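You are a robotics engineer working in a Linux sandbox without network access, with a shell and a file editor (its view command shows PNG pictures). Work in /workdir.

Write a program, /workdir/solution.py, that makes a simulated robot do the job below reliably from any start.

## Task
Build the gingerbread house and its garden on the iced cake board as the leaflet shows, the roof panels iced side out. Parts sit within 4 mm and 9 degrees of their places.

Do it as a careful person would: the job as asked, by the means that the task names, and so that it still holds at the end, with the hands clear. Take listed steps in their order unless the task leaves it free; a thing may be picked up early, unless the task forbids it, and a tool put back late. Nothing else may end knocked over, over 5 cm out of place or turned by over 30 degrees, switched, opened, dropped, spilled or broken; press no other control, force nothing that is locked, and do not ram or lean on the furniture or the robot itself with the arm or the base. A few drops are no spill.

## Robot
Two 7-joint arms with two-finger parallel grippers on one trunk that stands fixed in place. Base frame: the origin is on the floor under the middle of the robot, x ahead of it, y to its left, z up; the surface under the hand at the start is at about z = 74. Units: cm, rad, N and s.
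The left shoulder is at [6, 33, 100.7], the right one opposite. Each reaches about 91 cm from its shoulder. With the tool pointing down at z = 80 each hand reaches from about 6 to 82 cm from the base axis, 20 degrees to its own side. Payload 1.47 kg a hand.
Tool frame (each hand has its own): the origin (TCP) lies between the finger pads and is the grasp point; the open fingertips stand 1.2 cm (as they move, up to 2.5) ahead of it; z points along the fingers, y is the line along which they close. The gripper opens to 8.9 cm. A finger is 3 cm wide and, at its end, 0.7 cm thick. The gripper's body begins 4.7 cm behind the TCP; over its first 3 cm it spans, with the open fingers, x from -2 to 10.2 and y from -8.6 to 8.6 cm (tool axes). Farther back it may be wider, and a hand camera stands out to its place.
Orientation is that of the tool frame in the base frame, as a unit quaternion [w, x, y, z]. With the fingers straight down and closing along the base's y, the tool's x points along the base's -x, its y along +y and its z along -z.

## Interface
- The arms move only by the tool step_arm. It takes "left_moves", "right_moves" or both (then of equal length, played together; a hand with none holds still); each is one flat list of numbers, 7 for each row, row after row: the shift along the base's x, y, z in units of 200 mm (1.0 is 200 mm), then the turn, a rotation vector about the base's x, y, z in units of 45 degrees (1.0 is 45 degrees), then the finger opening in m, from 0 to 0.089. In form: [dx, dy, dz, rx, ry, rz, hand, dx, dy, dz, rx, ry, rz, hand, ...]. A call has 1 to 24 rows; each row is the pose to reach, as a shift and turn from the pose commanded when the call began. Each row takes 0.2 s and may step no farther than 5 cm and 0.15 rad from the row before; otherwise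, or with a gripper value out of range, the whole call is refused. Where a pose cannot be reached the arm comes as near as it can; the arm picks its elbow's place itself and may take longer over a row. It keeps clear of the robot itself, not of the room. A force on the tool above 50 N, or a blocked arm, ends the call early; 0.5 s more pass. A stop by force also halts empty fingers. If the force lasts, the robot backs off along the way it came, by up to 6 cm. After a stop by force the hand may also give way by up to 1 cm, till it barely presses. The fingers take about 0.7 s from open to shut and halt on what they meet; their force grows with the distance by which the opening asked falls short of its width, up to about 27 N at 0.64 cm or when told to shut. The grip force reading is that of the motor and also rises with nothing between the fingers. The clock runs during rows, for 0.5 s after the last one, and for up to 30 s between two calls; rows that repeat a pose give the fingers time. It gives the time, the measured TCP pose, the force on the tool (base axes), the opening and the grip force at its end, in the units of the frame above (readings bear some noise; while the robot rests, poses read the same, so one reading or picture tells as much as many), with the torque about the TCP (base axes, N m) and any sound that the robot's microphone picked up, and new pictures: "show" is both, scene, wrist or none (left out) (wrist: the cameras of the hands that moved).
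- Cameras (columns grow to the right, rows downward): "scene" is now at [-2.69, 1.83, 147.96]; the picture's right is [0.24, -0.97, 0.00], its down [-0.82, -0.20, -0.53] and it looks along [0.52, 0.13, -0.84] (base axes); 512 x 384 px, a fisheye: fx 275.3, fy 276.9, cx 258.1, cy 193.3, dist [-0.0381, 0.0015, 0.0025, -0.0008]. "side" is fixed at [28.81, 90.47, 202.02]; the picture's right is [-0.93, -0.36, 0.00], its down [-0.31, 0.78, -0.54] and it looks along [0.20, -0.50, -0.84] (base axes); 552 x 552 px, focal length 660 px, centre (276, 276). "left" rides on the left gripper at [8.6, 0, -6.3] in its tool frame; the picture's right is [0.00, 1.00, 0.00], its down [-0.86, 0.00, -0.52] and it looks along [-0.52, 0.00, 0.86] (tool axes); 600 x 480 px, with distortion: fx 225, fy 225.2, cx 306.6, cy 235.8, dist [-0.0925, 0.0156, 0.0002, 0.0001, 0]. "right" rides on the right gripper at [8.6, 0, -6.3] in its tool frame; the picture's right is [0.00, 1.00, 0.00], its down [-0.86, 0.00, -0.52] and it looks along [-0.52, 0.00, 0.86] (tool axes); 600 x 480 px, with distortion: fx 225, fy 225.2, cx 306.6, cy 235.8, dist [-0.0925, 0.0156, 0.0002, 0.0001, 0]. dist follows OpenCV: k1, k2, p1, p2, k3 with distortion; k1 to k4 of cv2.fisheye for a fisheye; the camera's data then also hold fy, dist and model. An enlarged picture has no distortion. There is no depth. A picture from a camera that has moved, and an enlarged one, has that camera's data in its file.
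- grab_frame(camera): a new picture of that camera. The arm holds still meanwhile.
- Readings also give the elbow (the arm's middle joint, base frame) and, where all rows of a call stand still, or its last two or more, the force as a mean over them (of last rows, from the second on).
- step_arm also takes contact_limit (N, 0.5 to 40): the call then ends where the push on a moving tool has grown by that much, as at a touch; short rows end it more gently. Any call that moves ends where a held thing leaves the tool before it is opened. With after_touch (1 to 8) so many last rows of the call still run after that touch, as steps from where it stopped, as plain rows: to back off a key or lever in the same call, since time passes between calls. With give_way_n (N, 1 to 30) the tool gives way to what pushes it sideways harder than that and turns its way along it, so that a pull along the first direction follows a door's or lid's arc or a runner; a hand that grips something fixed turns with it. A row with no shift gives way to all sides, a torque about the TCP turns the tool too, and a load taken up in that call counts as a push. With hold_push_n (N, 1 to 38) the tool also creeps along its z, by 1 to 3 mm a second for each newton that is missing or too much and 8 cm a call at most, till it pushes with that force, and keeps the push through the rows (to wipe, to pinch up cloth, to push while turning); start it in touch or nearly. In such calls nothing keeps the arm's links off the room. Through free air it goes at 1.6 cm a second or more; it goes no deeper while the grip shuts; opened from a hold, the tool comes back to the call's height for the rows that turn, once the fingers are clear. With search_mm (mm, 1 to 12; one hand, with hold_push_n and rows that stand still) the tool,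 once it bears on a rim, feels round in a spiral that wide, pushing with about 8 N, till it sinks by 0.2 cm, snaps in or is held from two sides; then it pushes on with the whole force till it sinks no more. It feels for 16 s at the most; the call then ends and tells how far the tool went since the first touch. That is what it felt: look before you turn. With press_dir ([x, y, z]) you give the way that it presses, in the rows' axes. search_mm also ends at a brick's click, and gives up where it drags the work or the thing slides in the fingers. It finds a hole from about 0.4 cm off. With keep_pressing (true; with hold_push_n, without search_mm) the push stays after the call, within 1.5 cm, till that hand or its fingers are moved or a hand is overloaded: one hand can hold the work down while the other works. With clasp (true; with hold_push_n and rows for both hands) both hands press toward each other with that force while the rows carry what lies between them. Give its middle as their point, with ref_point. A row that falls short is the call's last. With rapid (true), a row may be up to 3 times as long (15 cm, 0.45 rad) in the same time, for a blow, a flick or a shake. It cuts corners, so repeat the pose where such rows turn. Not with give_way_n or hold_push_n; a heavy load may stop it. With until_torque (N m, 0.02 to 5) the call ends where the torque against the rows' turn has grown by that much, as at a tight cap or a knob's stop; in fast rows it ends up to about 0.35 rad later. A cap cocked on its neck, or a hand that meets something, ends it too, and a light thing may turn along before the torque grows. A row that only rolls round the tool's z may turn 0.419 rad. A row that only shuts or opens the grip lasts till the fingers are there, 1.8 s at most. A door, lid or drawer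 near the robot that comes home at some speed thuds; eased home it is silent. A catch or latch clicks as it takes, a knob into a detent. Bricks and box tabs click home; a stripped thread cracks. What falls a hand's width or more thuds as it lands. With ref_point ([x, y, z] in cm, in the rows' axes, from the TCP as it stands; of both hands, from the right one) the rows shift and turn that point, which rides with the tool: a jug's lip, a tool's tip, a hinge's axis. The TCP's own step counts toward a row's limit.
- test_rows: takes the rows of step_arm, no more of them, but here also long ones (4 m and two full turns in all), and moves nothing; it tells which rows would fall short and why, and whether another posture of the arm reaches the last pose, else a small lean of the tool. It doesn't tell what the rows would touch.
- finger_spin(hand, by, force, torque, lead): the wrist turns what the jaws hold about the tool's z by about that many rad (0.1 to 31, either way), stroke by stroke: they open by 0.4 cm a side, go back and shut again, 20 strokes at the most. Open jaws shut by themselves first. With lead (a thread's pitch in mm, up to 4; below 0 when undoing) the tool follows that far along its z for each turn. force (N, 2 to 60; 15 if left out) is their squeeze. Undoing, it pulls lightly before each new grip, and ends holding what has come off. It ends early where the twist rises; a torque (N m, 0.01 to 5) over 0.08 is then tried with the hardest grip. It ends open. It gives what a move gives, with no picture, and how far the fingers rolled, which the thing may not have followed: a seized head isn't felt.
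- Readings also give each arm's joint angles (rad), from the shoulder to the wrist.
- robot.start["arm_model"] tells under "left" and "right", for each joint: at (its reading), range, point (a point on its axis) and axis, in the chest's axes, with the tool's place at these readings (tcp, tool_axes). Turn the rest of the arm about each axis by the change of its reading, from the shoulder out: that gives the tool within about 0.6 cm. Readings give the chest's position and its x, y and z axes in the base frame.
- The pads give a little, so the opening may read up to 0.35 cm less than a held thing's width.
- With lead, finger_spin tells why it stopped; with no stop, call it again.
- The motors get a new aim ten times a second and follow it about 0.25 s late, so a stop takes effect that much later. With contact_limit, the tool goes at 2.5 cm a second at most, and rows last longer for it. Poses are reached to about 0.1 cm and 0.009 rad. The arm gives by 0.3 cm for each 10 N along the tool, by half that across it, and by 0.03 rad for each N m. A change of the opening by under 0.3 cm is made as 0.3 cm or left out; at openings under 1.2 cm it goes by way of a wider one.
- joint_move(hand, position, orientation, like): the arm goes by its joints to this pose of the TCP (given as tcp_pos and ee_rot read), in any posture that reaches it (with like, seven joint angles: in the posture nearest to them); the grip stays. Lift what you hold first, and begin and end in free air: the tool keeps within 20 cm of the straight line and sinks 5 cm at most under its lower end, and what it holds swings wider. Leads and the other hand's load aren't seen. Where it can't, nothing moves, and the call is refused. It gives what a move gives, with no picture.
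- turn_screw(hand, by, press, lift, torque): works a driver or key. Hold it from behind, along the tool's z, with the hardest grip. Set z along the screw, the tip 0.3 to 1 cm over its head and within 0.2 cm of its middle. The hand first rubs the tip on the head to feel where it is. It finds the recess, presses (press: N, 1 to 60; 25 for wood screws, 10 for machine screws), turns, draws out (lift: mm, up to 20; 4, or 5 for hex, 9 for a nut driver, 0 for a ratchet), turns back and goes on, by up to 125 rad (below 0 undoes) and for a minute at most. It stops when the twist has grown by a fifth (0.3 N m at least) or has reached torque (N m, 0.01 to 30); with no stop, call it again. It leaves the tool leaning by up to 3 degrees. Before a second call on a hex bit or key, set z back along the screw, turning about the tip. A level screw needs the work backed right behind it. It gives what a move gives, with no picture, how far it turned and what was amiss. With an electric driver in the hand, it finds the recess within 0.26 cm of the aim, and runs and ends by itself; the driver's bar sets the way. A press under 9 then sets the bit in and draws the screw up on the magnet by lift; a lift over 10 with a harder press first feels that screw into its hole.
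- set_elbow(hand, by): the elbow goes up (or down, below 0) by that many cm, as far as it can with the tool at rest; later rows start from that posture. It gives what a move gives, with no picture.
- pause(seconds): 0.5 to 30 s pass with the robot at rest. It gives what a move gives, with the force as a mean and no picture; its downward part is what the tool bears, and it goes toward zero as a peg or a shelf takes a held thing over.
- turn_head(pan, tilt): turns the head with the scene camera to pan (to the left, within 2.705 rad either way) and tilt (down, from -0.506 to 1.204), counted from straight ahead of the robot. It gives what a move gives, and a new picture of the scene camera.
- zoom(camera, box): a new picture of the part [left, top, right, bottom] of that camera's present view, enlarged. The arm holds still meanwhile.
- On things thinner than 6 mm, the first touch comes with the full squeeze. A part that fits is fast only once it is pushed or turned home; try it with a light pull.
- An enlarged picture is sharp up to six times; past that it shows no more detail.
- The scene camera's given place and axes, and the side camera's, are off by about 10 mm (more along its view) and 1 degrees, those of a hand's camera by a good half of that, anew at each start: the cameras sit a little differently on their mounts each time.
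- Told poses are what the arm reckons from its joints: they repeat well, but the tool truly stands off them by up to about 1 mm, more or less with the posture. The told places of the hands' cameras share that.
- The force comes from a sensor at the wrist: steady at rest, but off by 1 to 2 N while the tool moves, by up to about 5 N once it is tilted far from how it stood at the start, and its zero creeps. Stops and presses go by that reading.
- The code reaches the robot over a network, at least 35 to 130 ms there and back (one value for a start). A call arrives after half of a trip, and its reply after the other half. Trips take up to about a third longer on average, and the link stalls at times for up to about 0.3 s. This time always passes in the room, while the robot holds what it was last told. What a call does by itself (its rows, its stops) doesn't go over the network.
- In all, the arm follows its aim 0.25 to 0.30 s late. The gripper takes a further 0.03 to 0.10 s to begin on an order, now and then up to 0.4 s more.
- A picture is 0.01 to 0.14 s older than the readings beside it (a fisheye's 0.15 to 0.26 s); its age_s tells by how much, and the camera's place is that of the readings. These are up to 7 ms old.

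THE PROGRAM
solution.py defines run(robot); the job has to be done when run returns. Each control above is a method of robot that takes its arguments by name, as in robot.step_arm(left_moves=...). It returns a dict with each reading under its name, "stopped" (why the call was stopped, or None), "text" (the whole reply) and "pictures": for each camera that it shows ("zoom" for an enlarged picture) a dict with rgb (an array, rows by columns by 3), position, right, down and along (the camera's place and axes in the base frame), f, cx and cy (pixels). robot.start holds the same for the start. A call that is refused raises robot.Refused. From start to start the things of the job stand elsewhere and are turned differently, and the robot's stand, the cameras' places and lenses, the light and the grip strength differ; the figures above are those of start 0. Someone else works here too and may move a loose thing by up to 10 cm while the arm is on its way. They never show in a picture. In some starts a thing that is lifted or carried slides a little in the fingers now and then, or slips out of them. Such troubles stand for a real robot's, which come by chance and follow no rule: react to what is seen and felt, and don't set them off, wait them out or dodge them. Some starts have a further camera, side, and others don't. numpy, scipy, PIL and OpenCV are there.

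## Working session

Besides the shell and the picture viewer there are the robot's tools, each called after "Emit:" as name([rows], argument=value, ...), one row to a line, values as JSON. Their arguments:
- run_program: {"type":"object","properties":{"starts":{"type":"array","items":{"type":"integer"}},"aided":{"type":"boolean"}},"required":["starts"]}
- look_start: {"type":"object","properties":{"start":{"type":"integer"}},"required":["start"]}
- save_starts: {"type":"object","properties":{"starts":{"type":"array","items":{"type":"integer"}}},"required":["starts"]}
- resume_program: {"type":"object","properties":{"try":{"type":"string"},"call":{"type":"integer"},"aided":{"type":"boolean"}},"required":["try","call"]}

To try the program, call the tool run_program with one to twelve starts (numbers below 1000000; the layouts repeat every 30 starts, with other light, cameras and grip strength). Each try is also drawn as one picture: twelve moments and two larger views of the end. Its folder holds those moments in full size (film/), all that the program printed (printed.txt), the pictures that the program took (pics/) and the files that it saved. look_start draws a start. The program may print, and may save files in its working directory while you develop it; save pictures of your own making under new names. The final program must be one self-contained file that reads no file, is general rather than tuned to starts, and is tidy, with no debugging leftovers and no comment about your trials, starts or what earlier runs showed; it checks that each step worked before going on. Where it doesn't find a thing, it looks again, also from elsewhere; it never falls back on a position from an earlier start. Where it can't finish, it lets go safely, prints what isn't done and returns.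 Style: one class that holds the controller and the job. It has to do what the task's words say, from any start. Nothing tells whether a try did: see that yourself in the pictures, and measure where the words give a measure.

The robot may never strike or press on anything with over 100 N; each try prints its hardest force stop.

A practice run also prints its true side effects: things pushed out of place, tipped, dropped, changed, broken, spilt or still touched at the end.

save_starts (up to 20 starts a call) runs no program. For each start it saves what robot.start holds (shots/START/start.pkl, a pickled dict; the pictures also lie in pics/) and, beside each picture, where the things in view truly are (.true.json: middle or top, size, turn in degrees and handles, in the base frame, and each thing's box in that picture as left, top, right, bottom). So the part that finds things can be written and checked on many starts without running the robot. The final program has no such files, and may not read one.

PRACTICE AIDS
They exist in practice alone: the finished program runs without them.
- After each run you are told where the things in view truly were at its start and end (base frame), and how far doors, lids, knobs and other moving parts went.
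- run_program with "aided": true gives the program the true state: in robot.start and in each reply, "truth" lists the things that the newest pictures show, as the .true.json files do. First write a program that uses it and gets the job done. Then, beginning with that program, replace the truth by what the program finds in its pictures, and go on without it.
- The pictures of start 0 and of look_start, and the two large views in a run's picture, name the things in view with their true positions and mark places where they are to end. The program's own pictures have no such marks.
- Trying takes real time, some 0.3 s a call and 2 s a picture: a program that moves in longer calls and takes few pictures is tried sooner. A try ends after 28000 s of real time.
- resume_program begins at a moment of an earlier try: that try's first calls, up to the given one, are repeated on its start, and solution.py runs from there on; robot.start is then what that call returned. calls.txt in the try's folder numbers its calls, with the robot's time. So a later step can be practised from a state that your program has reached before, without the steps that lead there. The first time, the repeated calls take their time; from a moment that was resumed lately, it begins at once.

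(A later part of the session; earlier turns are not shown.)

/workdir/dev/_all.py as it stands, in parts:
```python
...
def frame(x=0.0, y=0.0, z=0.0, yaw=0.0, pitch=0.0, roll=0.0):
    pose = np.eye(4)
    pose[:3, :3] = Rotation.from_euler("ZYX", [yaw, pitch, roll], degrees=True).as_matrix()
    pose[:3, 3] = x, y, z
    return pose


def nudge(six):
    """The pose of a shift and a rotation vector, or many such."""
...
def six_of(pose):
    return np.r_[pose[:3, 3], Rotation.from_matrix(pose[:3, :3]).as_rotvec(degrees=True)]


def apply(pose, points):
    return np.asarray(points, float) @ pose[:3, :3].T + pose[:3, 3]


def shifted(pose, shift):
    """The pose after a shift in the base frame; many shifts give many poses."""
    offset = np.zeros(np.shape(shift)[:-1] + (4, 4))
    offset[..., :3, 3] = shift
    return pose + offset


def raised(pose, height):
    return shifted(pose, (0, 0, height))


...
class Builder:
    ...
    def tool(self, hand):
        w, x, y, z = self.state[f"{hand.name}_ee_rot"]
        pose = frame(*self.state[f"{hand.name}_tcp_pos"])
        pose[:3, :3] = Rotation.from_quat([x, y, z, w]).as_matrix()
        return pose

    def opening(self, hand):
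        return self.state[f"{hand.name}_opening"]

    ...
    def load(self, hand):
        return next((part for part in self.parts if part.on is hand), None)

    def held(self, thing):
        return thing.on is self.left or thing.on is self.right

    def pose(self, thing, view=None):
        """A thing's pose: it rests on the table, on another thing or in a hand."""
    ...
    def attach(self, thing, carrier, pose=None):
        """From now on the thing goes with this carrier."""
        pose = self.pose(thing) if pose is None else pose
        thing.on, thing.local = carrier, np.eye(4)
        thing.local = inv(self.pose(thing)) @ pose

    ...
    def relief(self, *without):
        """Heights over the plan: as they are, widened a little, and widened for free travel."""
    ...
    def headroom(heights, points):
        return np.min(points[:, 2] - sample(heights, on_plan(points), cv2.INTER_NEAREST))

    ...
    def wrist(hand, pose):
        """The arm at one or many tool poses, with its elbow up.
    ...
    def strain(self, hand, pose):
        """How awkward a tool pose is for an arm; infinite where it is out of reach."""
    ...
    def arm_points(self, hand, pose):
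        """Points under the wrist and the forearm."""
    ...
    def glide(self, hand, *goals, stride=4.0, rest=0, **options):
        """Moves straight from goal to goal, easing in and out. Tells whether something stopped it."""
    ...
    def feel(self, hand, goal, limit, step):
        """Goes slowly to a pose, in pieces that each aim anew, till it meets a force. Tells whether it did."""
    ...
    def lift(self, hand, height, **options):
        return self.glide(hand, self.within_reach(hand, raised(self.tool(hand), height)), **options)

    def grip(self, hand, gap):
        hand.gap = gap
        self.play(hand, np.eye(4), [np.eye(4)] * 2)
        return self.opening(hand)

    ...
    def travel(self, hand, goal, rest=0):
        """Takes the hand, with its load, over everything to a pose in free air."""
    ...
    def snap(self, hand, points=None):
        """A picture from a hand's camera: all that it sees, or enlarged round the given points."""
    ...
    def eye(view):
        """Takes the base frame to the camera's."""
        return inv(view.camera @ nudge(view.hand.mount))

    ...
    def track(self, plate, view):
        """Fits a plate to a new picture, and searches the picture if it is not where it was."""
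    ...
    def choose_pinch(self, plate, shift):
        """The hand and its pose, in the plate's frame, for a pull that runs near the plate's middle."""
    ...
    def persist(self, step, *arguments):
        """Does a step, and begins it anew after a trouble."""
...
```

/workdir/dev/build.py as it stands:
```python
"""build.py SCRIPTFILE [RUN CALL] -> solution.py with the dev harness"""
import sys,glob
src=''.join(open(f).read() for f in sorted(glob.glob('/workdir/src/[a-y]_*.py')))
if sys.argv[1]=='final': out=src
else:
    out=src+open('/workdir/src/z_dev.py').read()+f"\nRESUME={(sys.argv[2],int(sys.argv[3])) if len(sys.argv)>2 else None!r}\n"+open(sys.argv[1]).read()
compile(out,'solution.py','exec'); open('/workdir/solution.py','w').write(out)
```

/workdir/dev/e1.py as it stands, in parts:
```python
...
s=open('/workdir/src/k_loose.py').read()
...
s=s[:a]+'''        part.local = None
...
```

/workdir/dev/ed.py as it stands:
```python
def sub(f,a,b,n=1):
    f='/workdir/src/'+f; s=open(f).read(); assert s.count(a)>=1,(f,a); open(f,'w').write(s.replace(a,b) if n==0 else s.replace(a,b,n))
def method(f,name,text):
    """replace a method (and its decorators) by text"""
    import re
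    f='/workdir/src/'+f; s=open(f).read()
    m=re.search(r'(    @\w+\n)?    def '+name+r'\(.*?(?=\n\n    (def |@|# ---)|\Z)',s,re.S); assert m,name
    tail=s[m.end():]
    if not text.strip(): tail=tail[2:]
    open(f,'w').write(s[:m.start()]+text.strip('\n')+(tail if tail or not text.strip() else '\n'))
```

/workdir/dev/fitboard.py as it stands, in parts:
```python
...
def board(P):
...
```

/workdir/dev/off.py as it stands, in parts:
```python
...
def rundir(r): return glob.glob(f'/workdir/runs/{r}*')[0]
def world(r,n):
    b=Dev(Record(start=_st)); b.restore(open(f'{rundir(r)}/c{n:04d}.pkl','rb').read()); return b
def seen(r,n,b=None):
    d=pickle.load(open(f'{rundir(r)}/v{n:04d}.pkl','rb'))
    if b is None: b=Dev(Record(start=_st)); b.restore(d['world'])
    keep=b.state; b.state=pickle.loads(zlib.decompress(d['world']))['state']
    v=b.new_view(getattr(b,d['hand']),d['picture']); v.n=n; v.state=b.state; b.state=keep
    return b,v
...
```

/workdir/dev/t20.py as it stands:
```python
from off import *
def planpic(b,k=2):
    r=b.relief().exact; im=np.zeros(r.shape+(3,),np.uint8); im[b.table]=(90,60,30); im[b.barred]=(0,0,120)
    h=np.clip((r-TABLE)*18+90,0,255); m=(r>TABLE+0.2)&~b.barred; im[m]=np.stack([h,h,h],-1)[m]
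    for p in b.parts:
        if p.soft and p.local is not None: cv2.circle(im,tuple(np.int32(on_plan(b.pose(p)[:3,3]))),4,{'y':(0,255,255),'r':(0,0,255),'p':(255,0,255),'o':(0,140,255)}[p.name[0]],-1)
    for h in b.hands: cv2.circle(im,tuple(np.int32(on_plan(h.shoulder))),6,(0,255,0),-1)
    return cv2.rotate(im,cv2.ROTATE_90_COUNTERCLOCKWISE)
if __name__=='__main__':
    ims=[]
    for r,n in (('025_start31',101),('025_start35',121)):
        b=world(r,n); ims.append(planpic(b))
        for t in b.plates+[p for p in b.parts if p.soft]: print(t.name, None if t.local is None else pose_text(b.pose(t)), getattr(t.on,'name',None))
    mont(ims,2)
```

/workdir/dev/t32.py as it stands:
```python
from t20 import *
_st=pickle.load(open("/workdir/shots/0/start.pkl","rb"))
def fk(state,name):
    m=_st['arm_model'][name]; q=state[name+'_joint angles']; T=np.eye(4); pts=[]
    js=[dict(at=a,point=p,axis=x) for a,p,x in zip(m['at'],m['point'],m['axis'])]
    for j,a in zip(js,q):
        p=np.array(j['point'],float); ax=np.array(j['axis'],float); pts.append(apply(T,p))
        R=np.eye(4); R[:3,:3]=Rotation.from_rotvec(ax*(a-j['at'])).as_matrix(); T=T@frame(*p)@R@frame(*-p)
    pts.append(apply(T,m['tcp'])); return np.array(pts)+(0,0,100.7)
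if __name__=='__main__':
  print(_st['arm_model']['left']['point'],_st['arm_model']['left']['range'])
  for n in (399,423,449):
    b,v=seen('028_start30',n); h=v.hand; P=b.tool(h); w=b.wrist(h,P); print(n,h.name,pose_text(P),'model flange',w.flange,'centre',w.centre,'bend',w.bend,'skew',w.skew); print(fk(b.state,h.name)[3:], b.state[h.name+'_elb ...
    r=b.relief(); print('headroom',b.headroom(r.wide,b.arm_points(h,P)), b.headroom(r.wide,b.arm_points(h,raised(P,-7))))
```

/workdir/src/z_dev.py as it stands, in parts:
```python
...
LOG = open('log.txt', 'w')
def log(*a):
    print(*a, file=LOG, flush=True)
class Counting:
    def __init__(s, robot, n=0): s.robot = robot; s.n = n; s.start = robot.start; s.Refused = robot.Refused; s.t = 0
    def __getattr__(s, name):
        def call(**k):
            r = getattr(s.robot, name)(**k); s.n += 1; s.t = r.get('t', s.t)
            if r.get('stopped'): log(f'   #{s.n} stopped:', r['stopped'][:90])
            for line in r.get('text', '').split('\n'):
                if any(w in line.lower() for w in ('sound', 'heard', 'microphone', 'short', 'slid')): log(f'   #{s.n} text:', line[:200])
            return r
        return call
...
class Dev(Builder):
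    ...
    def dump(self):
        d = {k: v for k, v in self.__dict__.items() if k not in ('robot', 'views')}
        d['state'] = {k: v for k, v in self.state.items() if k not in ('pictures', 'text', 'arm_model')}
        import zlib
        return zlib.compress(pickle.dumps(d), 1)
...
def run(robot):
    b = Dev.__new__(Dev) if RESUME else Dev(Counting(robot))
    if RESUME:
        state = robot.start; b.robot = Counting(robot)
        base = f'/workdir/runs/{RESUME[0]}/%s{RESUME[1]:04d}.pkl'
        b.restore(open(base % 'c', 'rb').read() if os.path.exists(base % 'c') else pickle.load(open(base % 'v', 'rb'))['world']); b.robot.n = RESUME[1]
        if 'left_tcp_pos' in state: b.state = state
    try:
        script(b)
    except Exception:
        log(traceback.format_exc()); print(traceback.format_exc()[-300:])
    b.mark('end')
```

```bash
cd /workdir/dev; cat > e32.py <<'E'
from ed import *
sub('z_dev.py',"""            if r.get('stopped'):""","""            if name != 'zoom':
                pickle.dump(dict(n=s.n, name=name, args=k, text=r.get('text'), state={a: b for a, b in r.items() if a not in ('pictures', 'text', 'arm_model')}), TRACE); TRACE.flush()
            s.watch(r.get('truth'))
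            if r.get('stopped'):""")
sub('z_dev.py',"""class Counting:
""","""TRACE = open('trace.pkl', 'wb') if LOG.name == 'log.txt' else None
class Counting:
    last = {}; owner = None
    def watch(s, truth):
        b = s.owner
        if not truth or b is None or b.board.local is None: return
        for i, p in enumerate(b.parts):
            if not p.done or p.soft or b.held(b.board): s.last.pop(i, None); continue
            V = np.vstack([sh.verts for sh, _ in p.bodies]); c = apply(b.pose(p), (V.min(0) + V.max(0)) / 2)
            t = min((t for t in truth if p.name in t['name']), key=lambda t: norm(t['centre'] - c), default=None)
            if t is None or i not in s.last and norm(t['centre'] - c) > 1: continue
            now = np.array(t['centre']); n = sum(p.name in t['name'] for t in truth)
            if i in s.last and norm(now - s.last[i]) > 0.15 and (n == 2 or p.name == 'candy stick' or norm(now - s.last[i]) < 3): log(f'   #{s.n} MOVED {p.name} {i}', (now - s.last[i]) @ b.board.local[:3, :3])
            elif i in s.last: continue
            s.last[i] = now
""")
sub('z_dev.py',"    try:\n        script(b)","    b.robot.owner = b\n    try:\n        script(b)")
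E
python e32.py; cat > s4.py <<'E'
def script(b):
    p=next(p for p in b.parts if not p.done)
    b.persist(b.finish,p)
E
cd ..; python dev/build.py dev/s4.py 028_start37 341
```

```text
(no output)
```

Emit:
resume_program(try="028_start37", call=341, aided=true)

```text
start 37: the program ran to its end; ended at 1234 s after 101 calls; force stops 0; side effects: none; picture: runs/029_start37/film.png
truly, at the start (base frame, cm): iced cake board middle [62.7, 19.0, 75.0], turned -178.0 degrees; gingerbread wall middle [49.9, 61.0, 78.2], turned -113.0 degrees; gingerbread gable middle [63.9, 48.0, 80.9], turned -113.0 degrees; gingerbread roof panel middle [52.9, 52.7, 79.2], turned -113.0 degrees; tree foot middle [71.9, -4.3, 77.5], turned -84.0 degrees; tree top middle [77.4, -3.7, 78.8], turned -84.0 degrees; gingerbread man middle [66.5, -4.9, 78.1], turned -84.0 degrees; gingerbread fence middle [61.0, -5.1, 76.6], turned -84.0 degrees; gingerbread wall middle [44.8, 49.2, 78.2], turned -113.0 degrees; gingerbread gable middle [68.9, 45.8, 80.9], turned -113.0 degrees; gingerbread roof panel middle [58.2, 50.4, 79.2], turned -113.0 degrees; tree foot middle [73.1, -14.3, 77.5], turned -84.0 degrees; tree top middle [78.5, -13.6, 78.8], turned -84.0 degrees; gingerbread man middle [67.6, -14.9, 78.1], turned -84.0 degrees; gingerbread fence middle [62.2, -16.0, 76.6], turned -84.0 degrees; candy stick middle [56.5, 39.8, 76.3], turned -23.0 degrees
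truly, at the end (base frame, cm): iced cake board middle [44.6, 10.0, 75.0], turned -178.0 degrees; gingerbread wall middle [49.3, 5.6, 78.6], turned 92.0 degrees; gingerbread gable middle [45.0, 1.8, 81.3], turned -178.0 degrees; gingerbread roof panel middle [52.4, 17.9, 76.4], turned -68.0 degrees; tree foot middle [55.9, 5.9, 77.9], turned -88.0 degrees; tree top middle [55.9, 5.9, 79.2], turned -178.0 degrees; gingerbread man middle [57.5, -11.0, 78.1], turned -84.0 degrees; gingerbread fence middle [51.9, -11.1, 76.6], turned -84.0 degrees; gingerbread wall middle [40.3, 5.2, 78.6], turned 92.0 degrees; gingerbread gable middle [44.7, 9.0, 81.3], turned -178.0 degrees; gingerbread roof panel middle [37.9, 10.4, 80.9], turned -83.0 degrees; tree foot middle [33.9, 5.0, 77.9], turned -88.0 degrees; tree top middle [33.9, 5.0, 79.2], turned 2.0 degrees; gingerbread man middle [58.5, -20.9, 78.1], turned -84.0 degrees; gingerbread fence middle [53.1, -22.0, 76.6], turned -84.0 degrees; candy stick middle [44.9, 15.1, 76.3], turned 150.0 degrees
last):
  File "solution.py", line 2066, in run
    script(b)
    ~~~~~~^^^
  File "solution.py", line 2074, in script
    b.persist(b.finish,p)
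    ~~~~~~~~~^^^^^^^^^^^^
  File "solution.py", line 1910, in persist
    raise Trouble(str(trouble))
<run_path>.Trouble: no way to take the yellow gumdrop
```

```bash
cd /workdir/dev; grep -E "MOVED|plan|TROUBLE|stopped" ../runs/029_start37/log.txt | cut -c1-140 | head -12; cat > tr.py <<'E'
from t32 import *
def trace(r):
    f=open(rundir(r)+'/trace.pkl','rb'); out=[]
    while True:
        try: out.append(pickle.load(f))
        except EOFError: return out
def toolof(st,h):
    w,x,y,z=st[h+'_ee_rot']; P=frame(*st[h+'_tcp_pos']); P[:3,:3]=Rotation.from_quat([x,y,z,w]).as_matrix(); return P
if __name__=='__main__':
    r,a,z=sys.argv[1],int(sys.argv[2]),int(sys.argv[3]); b=world(sys.argv[4],int(sys.argv[5])); B=inv(b.board.local); prev=None
    for c in trace(r):
        h=c['args'].get('hand') or ('left' if 'left_moves' in c['args'] else 'right'); P=toolof(c['state'],h)
        if a<=c['n']<=z:
            J=fk(c['state'],h); rows=np.reshape(c['args'].get(h+'_moves',[]),(-1,7)); miss=''
            if len(rows) and prev is not None:
                Q=toolof(prev,h); G=nudge(np.r_[0,0,0,rows[-1,3:6]*45])@Q; G[:3,3]=Q[:3,3]+rows[-1,:3]*20; m=six_of(inv(G)@P); miss='miss %.1f %.1f'%(norm(m[:3]),norm(m[3:]))
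            print(c['n'],c['name'][:4],h[0],len(rows),'tcp',np.round(apply(B,P[:3,3])),'ax',np.round(B[:3,:3]@P[:3,2],1),'wr',np.round(apply(B,J[4])),'el',np.round(apply(B,J[3])),np.round(c['state'][h+'_joint angles'],1),miss)
        prev=c['state']
E
python tr.py 029 350 366 028_start37 341
```

```text
   plan 14.2 right [ 60.91 -25.84  75.  ] ypr [-0. -0. -0.] [-0.02  0.08  3.21] ypr [-75.  24. 180.]
   #359 MOVED roof panel 4 [10.   -5.49 -3.5 ]
   #359 MOVED roof panel 5 [ 3.51 -5.14 -3.5 ]
   #359 MOVED candy stick 6 [ -0.47  -9.69 -11.5 ]
TROUBLE the yellow gumdrop has slipped out of the fingers
TROUBLE no way to take the yellow gumdrop
TROUBLE no way to take the yellow gumdrop
TROUBLE no way to take the yellow gumdrop
TROUBLE no way to take the yellow gumdrop
TROUBLE no way to take the yellow gumdrop
TROUBLE no way to take the yellow gumdrop
TROUBLE no way to take the yellow gumdrop
351 step r 4 tcp [-15.  36.   9.] ax [ 0.1 -0.4 -0.9] wr [-10.  44.  33.] el [21. 42. 49.] [ 0.   0.5 -0.1  1.8  0.5  1.   1. ] miss 0.1 0.4
352 step r 3 tcp [-15.  36.   9.] ax [ 0.1 -0.4 -0.9] wr [-10.  44.  33.] el [21. 42. 49.] [ 0.   0.5 -0.1  1.8  0.5  1.   1. ] miss 0.0 0.3
353 step r 14 tcp [-15.  36.   4.] ax [ 0.1 -0.4 -0.9] wr [-10.  43.  29.] el [19. 42. 48.] [ 0.   0.6 -0.   1.8  0.5  1.   1. ] miss 0.1 0.4
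354 step r 2 tcp [-15.  36.   4.] ax [ 0.1 -0.4 -0.9] wr [-10.  43.  29.] el [19. 42. 48.] [ 0.   0.6 -0.   1.8  0.5  1.   1. ] miss 0.0 0.0
355 step r 2 tcp [-15.  36.   4.] ax [ 0.1 -0.4 -0.9] wr [-10.  43.  29.] el [19. 42. 48.] [ 0.   0.6 -0.   1.8  0.5  1.   1. ] miss 0.0 0.0
356 step r 5 tcp [-15.  36.   6.] ax [ 0.1 -0.4 -0.9] wr [-10.  43.  30.] el [20. 42. 48.] [ 0.   0.6 -0.1  1.8  0.5  1.   1. ] miss 0.1 0.0
357 step r 24 tcp [-9. 23. 22.] ax [ 0.1 -0.1 -1. ] wr [-4. 27. 47.] el [29. 38. 54.] [0.3 0.2 0.1 1.8 0.1 1.2 0.6] miss 0.0 0.2
358 step r 24 tcp [-0. -2. 20.] ax [ 0.   0.4 -0.9] wr [ 3. -6. 45.] el [23. 23. 42.] [ 0.8  0.9  0.4  0.9 -0.5  1.8 -0.5] miss 0.1 0.3
359 step r 7 tcp [-2. -4. 12.] ax [ 0.   0.4 -0.9] wr [ 2. -8. 37.] el [22. 21. 38.] [ 0.8  1.   0.3  0.8 -0.5  1.7 -0.5] miss 0.1 0.2
360 step r 2 tcp [-2. -4. 12.] ax [ 0.   0.4 -0.9] wr [ 2. -8. 37.] el [22. 21. 38.] [ 0.8  1.   0.3  0.8 -0.5  1.7 -0.5] miss 0.0 0.2
361 step r 24 tcp [11. 54. 32.] ax [-0.  0. -1.] wr [18. 52. 56.] el [51. 41. 54.] [-0.1 -0.6 -0.2  2.3 -0.1  1.4 -0.3] miss 0.1 0.2
362 step r 2 tcp [11. 56. 32.] ax [-0. -0. -1.] wr [18. 53. 57.] el [51. 41. 54.] [-0.1 -0.5 -0.3  2.3 -0.1  1.4 -0.3] miss 0.0 0.0
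363 set_ l 0 tcp [ 13. -51.  32.] ax [-0.  0. -1.] wr [ 18. -45.  57.] el [ 40. -18.  56.] [ 2.   0.4 -2.9  2.2  0.1  1.4 -0.9] 
364 step l 21 tcp [-3. -2. 29.] ax [-0.1  0.1 -1. ] wr [ 7. -4. 53.] el [ 42. -10.  52.] [ 2.1  0.6 -1.9  2.   0.6  1.3 -0.5] miss 0.0 0.4
366 set_ l 0 tcp [-3. -2. 29.] ax [-0.1  0.1 -1. ] wr [ 7. -6. 53.] el [ 39. -19.  56.] [ 2.5  0.2 -2.2  2.   0.2  1.1 -0.2] 
```

```bash
cd /workdir; python dev/build.py dev/s4.py 028_start30 393
```

```text
(no output)
```

Emit:
resume_program(try="028_start30", call=393, aided=true)

```text
start 30: the program ran to its end; ended at 1087 s after 69 calls; force stops 0; side effects: none; picture: runs/030_start30/film.png
truly, at the start (base frame, cm): iced cake board middle [51.1, 14.6, 75.0], turned 170.0 degrees; gingerbread wall middle [47.7, 59.6, 78.2], turned -115.0 degrees; gingerbread gable middle [61.2, 46.1, 80.9], turned -115.0 degrees; gingerbread roof panel middle [50.3, 51.3, 79.2], turned -115.0 degrees; tree foot middle [73.1, -9.7, 77.5], turned -86.0 degrees; tree top middle [78.6, -9.3, 78.8], turned -86.0 degrees; gingerbread man middle [67.6, -10.0, 78.1], turned -86.0 degrees; gingerbread fence middle [62.1, -9.8, 76.6], turned -86.0 degrees; gingerbread wall middle [42.2, 48.1, 78.2], turned -115.0 degrees; gingerbread gable middle [66.2, 43.8, 80.9], turned -115.0 degrees; gingerbread roof panel middle [55.6, 48.8, 79.2], turned -115.0 degrees; tree foot middle [73.7, -19.6, 77.5], turned -86.0 degrees; tree top middle [79.2, -19.3, 78.8], turned -86.0 degrees; gingerbread man middle [68.2, -20.0, 78.1], turned -86.0 degrees; gingerbread fence middle [62.8, -20.8, 76.6], turned -86.0 degrees; candy stick middle [53.6, 38.2, 76.3], turned -25.0 degrees
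truly, at the end (base frame, cm): iced cake board middle [48.0, 5.6, 75.0], turned 170.0 degrees; gingerbread wall middle [51.7, 0.4, 78.6], turned 80.0 degrees; gingerbread gable middle [46.6, -2.4, 81.3], turned 170.0 degrees; gingerbread roof panel middle [50.5, 0.8, 84.4], turned 80.0 degrees; tree foot middle [58.1, -0.7, 77.9], turned -100.0 degrees; tree top middle [58.1, -0.7, 79.2], turned 170.0 degrees; gingerbread man middle [60.1, -20.5, 78.1], turned -86.0 degrees; gingerbread fence middle [54.6, -20.3, 76.6], turned -86.0 degrees; gingerbread wall middle [42.8, 2.0, 78.6], turned 80.0 degrees; gingerbread gable middle [47.9, 4.8, 81.3], turned 170.0 degrees; gingerbread roof panel middle [44.0, 1.7, 84.4], turned -100.0 degrees; tree foot middle [36.4, 3.1, 77.9], turned -100.0 degrees; tree top middle [36.3, 3.0, 79.2], turned -10.0 degrees; gingerbread man middle [60.7, -30.5, 78.1], turned -86.0 degrees; gingerbread fence middle [55.2, -31.3, 76.6], turned -86.0 degrees; candy stick middle [47.2, 1.1, 87.8], turned -100.0 degrees
```

```bash
cd /workdir/dev; grep -E "MOVED|plan|ferry|TROUBLE|stopped" ../runs/030_start30/log.txt | cut -c1-140 | head -12; n=$(grep -m1 MOVED ../runs/030_start30/log.txt | sed -E 's/ *#([0-9]+).*/\1/'); python tr.py 030 $((n-7)) $((n+2)) 028_start30 393
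```

```text
   ferry 0.2 left 3.0 [-2.    0.04  0.41] ypr [-117.19  -71.54  -62.63] [43.39 27.34 74.89] ypr [ 165.76   87.3  -165.61]
   ferry 4.7 left 3.0 [-1.95  0.03  1.91] ypr [  -0.75  -86.9  -180.  ] [71.91 34.66 74.45] ypr [75.87 30.    0.43]
   plan 4.6 left [71.84 34.35 74.  ] ypr [-0. -0.  0.] [-0.05 -0.19  3.24] ypr [-105.   30.  180.]
```

```bash
cd /workdir/dev; cat > t34.py <<'E'
from t32 import *
def FK(name,q):
    m=_st['arm_model'][name]; T=np.eye(4); pts=[]; axs=[]
    for at,p,ax,a in zip(m['at'],m['point'],m['axis'],q):
        p=np.array(p,float); ax=np.array(ax,float); pts.append(apply(T,p)); axs.append(T[:3,:3]@ax)
        R=np.eye(4); R[:3,:3]=Rotation.from_rotvec(ax*(a-at)).as_matrix(); T=T@frame(*p)@R@frame(*-p)
    P=frame(*m['tcp']); P[:3,:3]=np.array(m['tool_axes']).T
    return raised(T@P,100.7),np.array(pts)+(0,0,100.7),np.array(axs)
def IK(name,P,q0,j3):
    r=least_squares(lambda q: np.r_[six_of(inv(P)@FK(name,q)[0]),30*(q[2]-j3)],q0); return r.x,np.abs(r.fun).max()
if __name__=='__main__':
    b,v=seen('028_start30',423); h=b.left; B=inv(b.board.local); q=np.array(b.state['left_joint angles']); print(six_of(inv(b.tool(h))@FK('left',q)[0]))
    G=frame(26.3,-26.83,74.45,-145.13,29.91,2.43)@frame(-2.22,0.16,1.26,-4.22,-89.78,-180); r=b.relief()
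    for nm,P in (('hover',raised(G,4)),('goal',G),('backed',G@frame(z=-3.5)),('up',raised(G@frame(z=-3.5),3.5))):
        w=b.wrist(h,P); print(nm,'model',apply(B,w.centre),'skew %.0f bend %.0f stretch %.0f'%(w.skew,w.bend,w.stretch),'room',b.headroom(r.wide,b.arm_points(h,P)),b.strain(h,P))
        for j3 in (-0.5,0,0.7,1.2):
            x,e=IK('left',P,np.array([0.5,0.9,j3,1.5,0.8,1.0,0.]),j3); _,J,A=FK('left',x); print('   ',j3,round(e,2),'wr',apply(B,J[4]),'el',apply(B,J[3]),'J6',B[:3,:3]@A[5])
E
python t34.py
```

```text
Traceback (most recent call last):
  File "/workdir/dev/t34.py", line 12, in <module>
    b,v=seen('028_start30',423); h=b.left; B=inv(b.board.local); q=np.array(b.state['left_joint angles']); print(six_of(inv(b.tool(h))@FK('left',q)[0]))
                                                                                                                                       ~~^^^^^^^^^^
  File "/workdir/dev/t34.py", line 3, in FK
    m=_st['arm_model'][name]; T=np.eye(4); pts=[]; axs=[]
      ^^^
NameError: name '_st' is not defined
```

```bash
cd /workdir/dev; sed -i 's/^from t32 import \*/from t32 import *\nfrom t32 import _st/' t34.py; python t34.py
```

```text
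[ 0.05  0.02 -0.01 -0.05 -0.03  0.01]
hover model [ 4.04 16.46 21.15] skew 58 bend 59 stretch 56 room 4.763086797433289 0.0
    -0.5 0.0 wr [ 4.04 18.81 23.7 ] el [30.85  2.42 39.38] J6 [ 0.17 -0.77 -0.61]
    0 0.0 wr [ 4.12 18.43 23.38] el [26.67 -2.12 40.75] J6 [ 0.13 -0.75 -0.65]
    0.7 0.0 wr [ 4.19 17.17 22.09] el [20.61 -9.41 38.11] J6 [-0.05 -0.64 -0.77]
    1.2 0.0 wr [ 3.58 15.6  19.55] el [ 16.79 -15.32  29.67] J6 [-0.34 -0.38 -0.86]
goal model [ 4.04 16.46 17.15] skew 58 bend 56 stretch 56 room 0.7630867974332887 0.0
    -0.5 0.0 wr [ 3.98 19.06 19.89] el [30.28  3.26 36.97] J6 [ 0.2  -0.78 -0.59]
    0 0.0 wr [ 4.07 18.69 19.6 ] el [25.9  -1.32 38.46] J6 [ 0.16 -0.76 -0.63]
    0.7 0.0 wr [ 4.19 17.31 18.24] el [19.79 -8.96 35.55] J6 [-0.03 -0.65 -0.76]
    1.2 0.0 wr [ 3.6  15.62 15.61] el [ 16.68 -15.01  26.72] J6 [-0.33 -0.38 -0.86]
backed model [ 1.81 14.89 19.43] skew 58 bend 63 stretch 57 room 1.018748514815698 0.0
    -0.5 0.0 wr [ 1.67 17.08 21.61] el [29.12  2.11 37.6 ] J6 [ 0.2  -0.78 -0.59]
    0 0.0 wr [ 1.76 16.67 21.29] el [25.15 -2.58 39.04] J6 [ 0.15 -0.76 -0.64]
    0.7 0.0 wr [ 1.87 15.32 19.94] el [ 19.55 -10.25  36.27] J6 [-0.04 -0.65 -0.76]
    1.2 0.0 wr [ 1.33 13.75 17.51] el [ 16.55 -16.13  27.93] J6 [-0.32 -0.4  -0.86]
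up model [ 1.81 14.89 22.93] skew 58 bend 66 stretch 56 room 4.518748514815698 0.0
    -0.5 0.0 wr [ 1.72 16.85 24.94] el [29.64  1.41 39.61] J6 [ 0.17 -0.77 -0.62]
    0 0.0 wr [ 1.8  16.44 24.59] el [25.84 -3.24 40.95] J6 [ 0.12 -0.74 -0.66]
    0.7 0.0 wr [ 1.86 15.2  23.3 ] el [ 20.29 -10.59  38.4 ] J6 [-0.06 -0.63 -0.77]
    1.2 0.0 wr [ 1.31 13.73 20.96] el [ 16.74 -16.36  30.44] J6 [-0.32 -0.39 -0.86]
```

```bash
cd /workdir/dev; python - <<'E'
from tr import *
c=trace('030')[5]; print(c['state']['truth'][:2]); print([t['name'] for t in c['state']['truth']])
E
grep -E "^==|layout|slid |pinch" ../runs/028_start34/log.txt | sed -E 's/ +/ /g; s/cpu=[0-9]+ real=[0-9]+//' | cut -c1-120 | awk '/layout/{print} /put fence/{f=1} f' | head -16; for r in 30 31 32 33 35 36 37 38 39; do grep -h layout ../runs/028_start$r/log.txt | head -2 | sed -E 's/array|\(|\)|,| +0\. *\]//g; s/ +/ /g' | tr '\n' ' '; echo; done
```

```text
[{'name': 'iced cake board', 'centre': [48.0, 5.6, 75.0], 'size': [29.0, 22.4, 2.1], 'yaw': 170.0, 'tilt': 0, 'foot_top_z': [74.0, 76.1]}, {'name': 'gingerbread wall', 'centre': [51.7, 0.4, 78.6], 'size': [10.0, 0.7, 6.4], 'yaw': 80.0, 'tilt': 0, 'foot_top_z': [75.4, 81.8]}]
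['iced cake board', 'gingerbread wall', 'gingerbread gable', 'gingerbread roof panel', 'tree foot', 'tree top', 'gingerbread man', 'gingerbread fence', 'gingerbread wall', 'gingerbread gable', 'gingerbread roof panel', 'tree foot', 'tree top', 'gingerbread man', 'gingerbread fence', 'candy stick']
 layout [('board', array([-18., 0., 0.]))]
== #477 t=1122  put fence
== #494 t=1160  put fence
== #512 t=1200  put man
== #532 t=1241  put man
 pinch -0.18999999999999773 [0.3, 0.0, 0.0]
 slid [-7.8, -0.5, 1.2] -0.12999999999999545
== #546 t=1272  back
== #571 t=1366  trouble
 layout [('board', array([-9., 0., 0.]))]
 layout [('board', array([-9., 0., 0.]))]
 pinch -0.1700000000000017 [0.2, -0.2, 1.9]
 slid [6.9, -0.2, -1.4] -0.09999999999999432
== #595 t=1432  put roof panel
== #628 t=1531  trouble
== #632 t=1549  trouble
 layout ['garden rack' [ -7.5 -10.5 'board' [-3. -9.] 
 layout ['garden rack' [ -6. -12. 'board' [-21. -12. 'house rack' [-7.5 -3. ]  layout ['board' [-19.5 0. ] 
 layout ['board' [-13.5 -1.5 'house rack' [-6. 0. 'garden rack' [-6. 0.] 
 layout ['garden rack' [ 0. -9. 'board' [-21. -15. 'house rack' [-6. -1.5]  layout ['board' [-1.5 -1.5] 
 layout ['house rack' [-10.5 1.5 'garden rack' [-6. -1.5] 
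 layout ['board' [-16.5 0. 'house rack' [-13.5 -1.5 'garden rack' [-6. 0.] 
 layout ['garden rack' [-9. -6. 'board' [-18. -9.] 
 layout ['garden rack' [-6. -6. 'board' [-12. -7.5 'house rack' [-7.5 0. ]  layout ['board' [1.5 0. ] 
 layout ['board' [-10.5 1.5 'house rack' [-9. -1.5 'garden rack' [-7.5 0. ]  layout [] 
```

```bash
cd /workdir/dev; cat > s4.py <<'E'
def rel(b):
    T=b.state['truth']; g=lambda k: np.array([t['centre'] for t in T if k in t['name']])
    ref=np.vstack([g('tree'),g('wall')]).mean(0); ax=b.board.local[:3,1]
    return ' '.join('%s %s'%(k[:2],np.round((g(k)-ref)@ax,2)) for k in ('gable','roof','candy'))+' tilt %s'%[t['tilt'] for t in T if 'gable' in t['name']]
def slide(b,shift,soft,lift,mode):
    plate=b.board; shift=np.array(shift,float); log('TRY',shift,soft,lift,mode)
    hand,pinch=b.choose_pinch(plate,shift); hand.gap=3.2
    b.travel(hand,raised(plate.local@pinch,7),rest=2); b.track(plate,b.snap(hand)); start=plate.local@pinch; log('R before',rel(b), hand.name, pinch[:3,3])
    b.glide(hand,raised(start,7),raised(start,5))
    if not b.feel(hand,raised(start,0.3),6,0.3): b.feel(hand,raised(start,-0.35),3,0.08)
    if soft: b.grip(hand,2.1); b.grip(hand,1.7)
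    b.grip(hand,0); log('R pinch ',rel(b),b.opening(hand))
    b.attach(plate,hand); b.lift(hand,lift); z=b.tool(hand)[2,3]
    for k in range(2):
        if mode=='feel': b.feel(hand,shifted(b.tool(hand),shift/2),20,0.5)
        elif mode=='slow': b.feel(hand,shifted(b.tool(hand),shift/2),20,0.2)
        else: b.glide(hand,shifted(b.tool(hand),shift/2),stride=mode)
        log('R moved ',rel(b),b.state[hand.name+'_contact_force'],round(b.tool(hand)[2,3]-z,2))
    b.lift(hand,-lift); b.attach(plate,None); b.grip(hand,2.8); b.lift(hand,7,rest=2); b.track(plate,b.snap(hand)); log('R after ',rel(b))
def script(b):
    b.quiet=1
    slide(b,(16,0,0),0,0.2,'feel')
    slide(b,(-16,0,0),1,0.2,'slow')
    slide(b,(16,0,0),1,0.2,0.6)
    slide(b,(-16,0,0),1,0.0,'feel')
    slide(b,(16,0,0),1,0.4,'feel')
    slide(b,(-16,0,0),1,0.2,1.5)
    slide(b,(16,0,0),1,0.2,'slow')
E
cd ..; python dev/build.py dev/s4.py 028_start34 532
```

```text
(no output)
```

Emit:
resume_program(try="028_start34", call=532, aided=true)

```text
start 34: the program ran to its end; ended at 1475 s after 111 calls; force stops 0; side effects: none; picture: runs/031_start34/film.png
truly, at the start (base frame, cm): iced cake board middle [66.1, -0.3, 75.0], turned -85.0 degrees; gingerbread wall middle [44.0, 38.6, 78.2], turned -96.0 degrees; gingerbread gable middle [61.3, 30.4, 80.9], turned -96.0 degrees; gingerbread roof panel middle [49.4, 31.6, 79.2], turned -96.0 degrees; tree foot middle [64.4, -26.5, 77.5], turned -88.0 degrees; tree top middle [69.9, -26.3, 78.8], turned -88.0 degrees; gingerbread man middle [58.9, -26.7, 78.1], turned -88.0 degrees; gingerbread fence middle [53.4, -26.4, 76.6], turned -88.0 degrees; gingerbread wall middle [42.8, 25.8, 78.2], turned -96.0 degrees; gingerbread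 gable middle [66.8, 29.9, 80.9], turned -96.0 degrees; gingerbread roof panel middle [55.1, 31.0, 79.2], turned -96.0 degrees; tree foot middle [64.8, -36.5, 77.5], turned -88.0 degrees; tree top middle [70.3, -36.3, 78.8], turned -88.0 degrees; gingerbread man middle [59.3, -36.7, 78.1], turned -88.0 degrees; gingerbread fence middle [53.8, -37.4, 76.6], turned -88.0 degrees; candy stick middle [56.8, 20.4, 76.3], turned -6.0 degrees
truly, at the end (base frame, cm): iced cake board middle [64.3, -0.5, 75.0], turned -86.0 degrees; gingerbread wall middle [68.4, 4.3, 78.6], turned -177.0 degrees; gingerbread gable middle [72.3, 0.0, 81.3], turned -86.0 degrees; gingerbread roof panel middle [67.9, 3.1, 84.4], turned -177.0 degrees; tree foot middle [68.0, 10.7, 77.9], turned 4.0 degrees; tree top middle [68.0, 10.7, 79.2], turned -86.0 degrees; gingerbread man middle [58.8, 6.2, 78.5], turned -86.0 degrees; gingerbread fence middle [54.5, 8.1, 77.0], turned -86.0 degrees; gingerbread wall middle [69.0, -4.7, 78.6], turned -176.0 degrees; gingerbread gable middle [65.1, -0.3, 81.3], turned -87.0 degrees; gingerbread roof panel middle [68.3, -3.5, 84.4], turned 3.0 degrees; tree foot middle [69.5, -11.2, 77.9], turned 4.0 degrees; tree top middle [69.5, -11.3, 79.2], turned -86.0 degrees; gingerbread man middle [60.2, -7.7, 78.5], turned -86.0 degrees; gingerbread fence middle [55.7, -10.2, 77.0], turned -86.0 degrees; candy stick middle [67.1, -0.2, 87.8], turned 3.0 degrees
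```

```bash
cd /workdir; grep -E "^(R|TRY)|Error|Trouble|stopped.*50" runs/031_start34/log.txt | sed -E 's/ +/ /g' | cut -c1-150
```

```text
TRY [16. 0. 0.] 0 0.2 feel
R before ga [ 3.6 -3.64] ro [-0.12 -0.11] ca [-0.02] tilt [0, 0] right [-9.8 -9.2 4.08]
R pinch ga [ 3.5 -3.64] ro [-0.12 -0.11] ca [-0.12] tilt [0, 0] 1.57
R moved ga [ 0.25 -0.24] ro [ 3.28 -3.22] ca [0.1] tilt [0, 0] [-7.8, -0.5, 2.4] 0.01
R moved ga [ 0.32 -0.17] ro [ 3.34 -3.16] ca [0.07] tilt [0, 0] [-6.3, 0.4, 1.6] -0.02
R after ga [ 3.55 -3.67] ro [-0.23 -0.29] ca [-0.37] tilt [0, 0]
TRY [-16. 0. 0.] 1 0.2 slow
R before ga [ 3.55 -3.67] ro [-0.23 -0.3 ] ca [-0.37] tilt [0, 0] right [-9.8 -9.2 4.08]
R pinch ga [ 3.55 -3.67] ro [-0.23 -0.3 ] ca [-0.37] tilt [0, 0] 1.57
R moved ga [ 0.35 -0.24] ro [ 3.26 -3.24] ca [0.06] tilt [0, 1] [8.3, -0.3, 0.2] 0.05
R moved ga [ 0.35 -0.24] ro [ 3.26 -3.24] ca [-0.04] tilt [0, 0] [7.3, -0.5, 0.4] 0.05
R after ga [ 3.63 -3.59] ro [-0.32 0.06] ca [-0.69] tilt [0, 0]
TRY [16. 0. 0.] 1 0.2 0.6
R before ga [ 3.63 -3.59] ro [-0.32 0.05] ca [-0.69] tilt [0, 0] right [-9.8 -9.2 4.08]
R pinch ga [ 3.63 -3.59] ro [-0.32 0.05] ca [-0.69] tilt [0, 0] 1.57
R moved ga [ 0.3 -0.19] ro [ 3.31 -3.19] ca [0.01] tilt [0, 0] [-6.9, 0.7, 1.9] 0.02
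R moved ga [ 0.22 -0.17] ro [ 3.33 -3.17] ca [0.03] tilt [0, 1] [-8.3, -0.4, 3.9] 0.0
R after ga [ 3.57 -3.64] ro [-0.34 -0.12] ca [-0.83] tilt [0, 1]
TRY [-16. 0. 0.] 1 0.0 feel
R before ga [ 3.57 -3.64] ro [-0.34 -0.12] ca [-0.83] tilt [0, 1] right [-9.8 -9.2 4.08]
R pinch ga [ 3.57 -3.64] ro [-0.34 -0.12] ca [-0.83] tilt [0, 1] 1.57
R moved ga [ 0.3 -0.29] ro [ 3.2 -3.2] ca [-0.01] tilt [0, 0] [6.8, 0.3, -0.1] 0.02
R moved ga [ 0.3 -0.29] ro [ 3.3 -3.2] ca [-0.01] tilt [0, 0] [6.9, 0.3, -0.3] 0.04
R after ga [ 3.6 -3.53] ro [-0.35 0.03] ca [-0.71] tilt [0, 0]
TRY [16. 0. 0.] 1 0.4 feel
R before ga [ 3.6 -3.53] ro [-0.35 0.03] ca [-0.71] tilt [0, 0] right [-9.8 -9.2 4.08]
R pinch ga [ 3.6 -3.53] ro [-0.35 0.03] ca [-0.71] tilt [0, 0] 1.57
R moved ga [ 0.29 -0.1 ] ro [ 3.28 -3.22] ca [-0.03] tilt [0, 1] [-3.1, 0.7, -5.7] 0.11
R moved ga [ 0.25 -0.04] ro [ 3.35 -3.25] ca [0.04] tilt [0, 1] [-3.2, 0.2, -5.4] 0.13
R after ga [ 3.58 -3.63] ro [-0.44 -0.21] ca [-1.03] tilt [0, 1]
TRY [-16. 0. 0.] 1 0.2 1.5
R before ga [ 3.58 -3.63] ro [-0.44 -0.22] ca [-1.03] tilt [0, 1] right [-9.8 -9.2 4.08]
R pinch ga [ 3.56 -3.65] ro [-0.45 -0.23] ca [-1.05] tilt [0, 1] 1.57
R moved ga [ 0.27 -0.12] ro [ 3.27 -3.23] ca [-0.04] tilt [0, 1] [4.5, -0.5, -3.3] 0.01
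R moved ga [ 0.22 -0.27] ro [ 3.22 -3.28] ca [-0.09] tilt [0, 0] [4.7, -0.4, -4.5] 0.03
R after ga [ 3.59 -3.62] ro [-0.47 -0.17] ca [-1.02] tilt [0, 0]
TRY [16. 0. 0.] 1 0.2 slow
R before ga [ 3.59 -3.62] ro [-0.47 -0.16] ca [-1.02] tilt [0, 0] right [-9.8 -9.2 4.08]
R pinch ga [ 3.59 -3.62] ro [-0.47 -0.16] ca [-1.02] tilt [0, 0] 1.57
R moved ga [ 0.22 -0.08] ro [ 3.3 -3.3] ca [-0.02] tilt [0, 0] [-6.2, 0.0, 1.2] 0.05
R moved ga [ 0.23 -0.06] ro [ 3.22 -3.28] ca [-0.] tilt [0, 0] [-7.8, -0.2, 2.5] 0.04
R after ga [ 3.58 -3.63] ro [-0.61 -0.64] ca [-1.63] tilt [0, 0]
```

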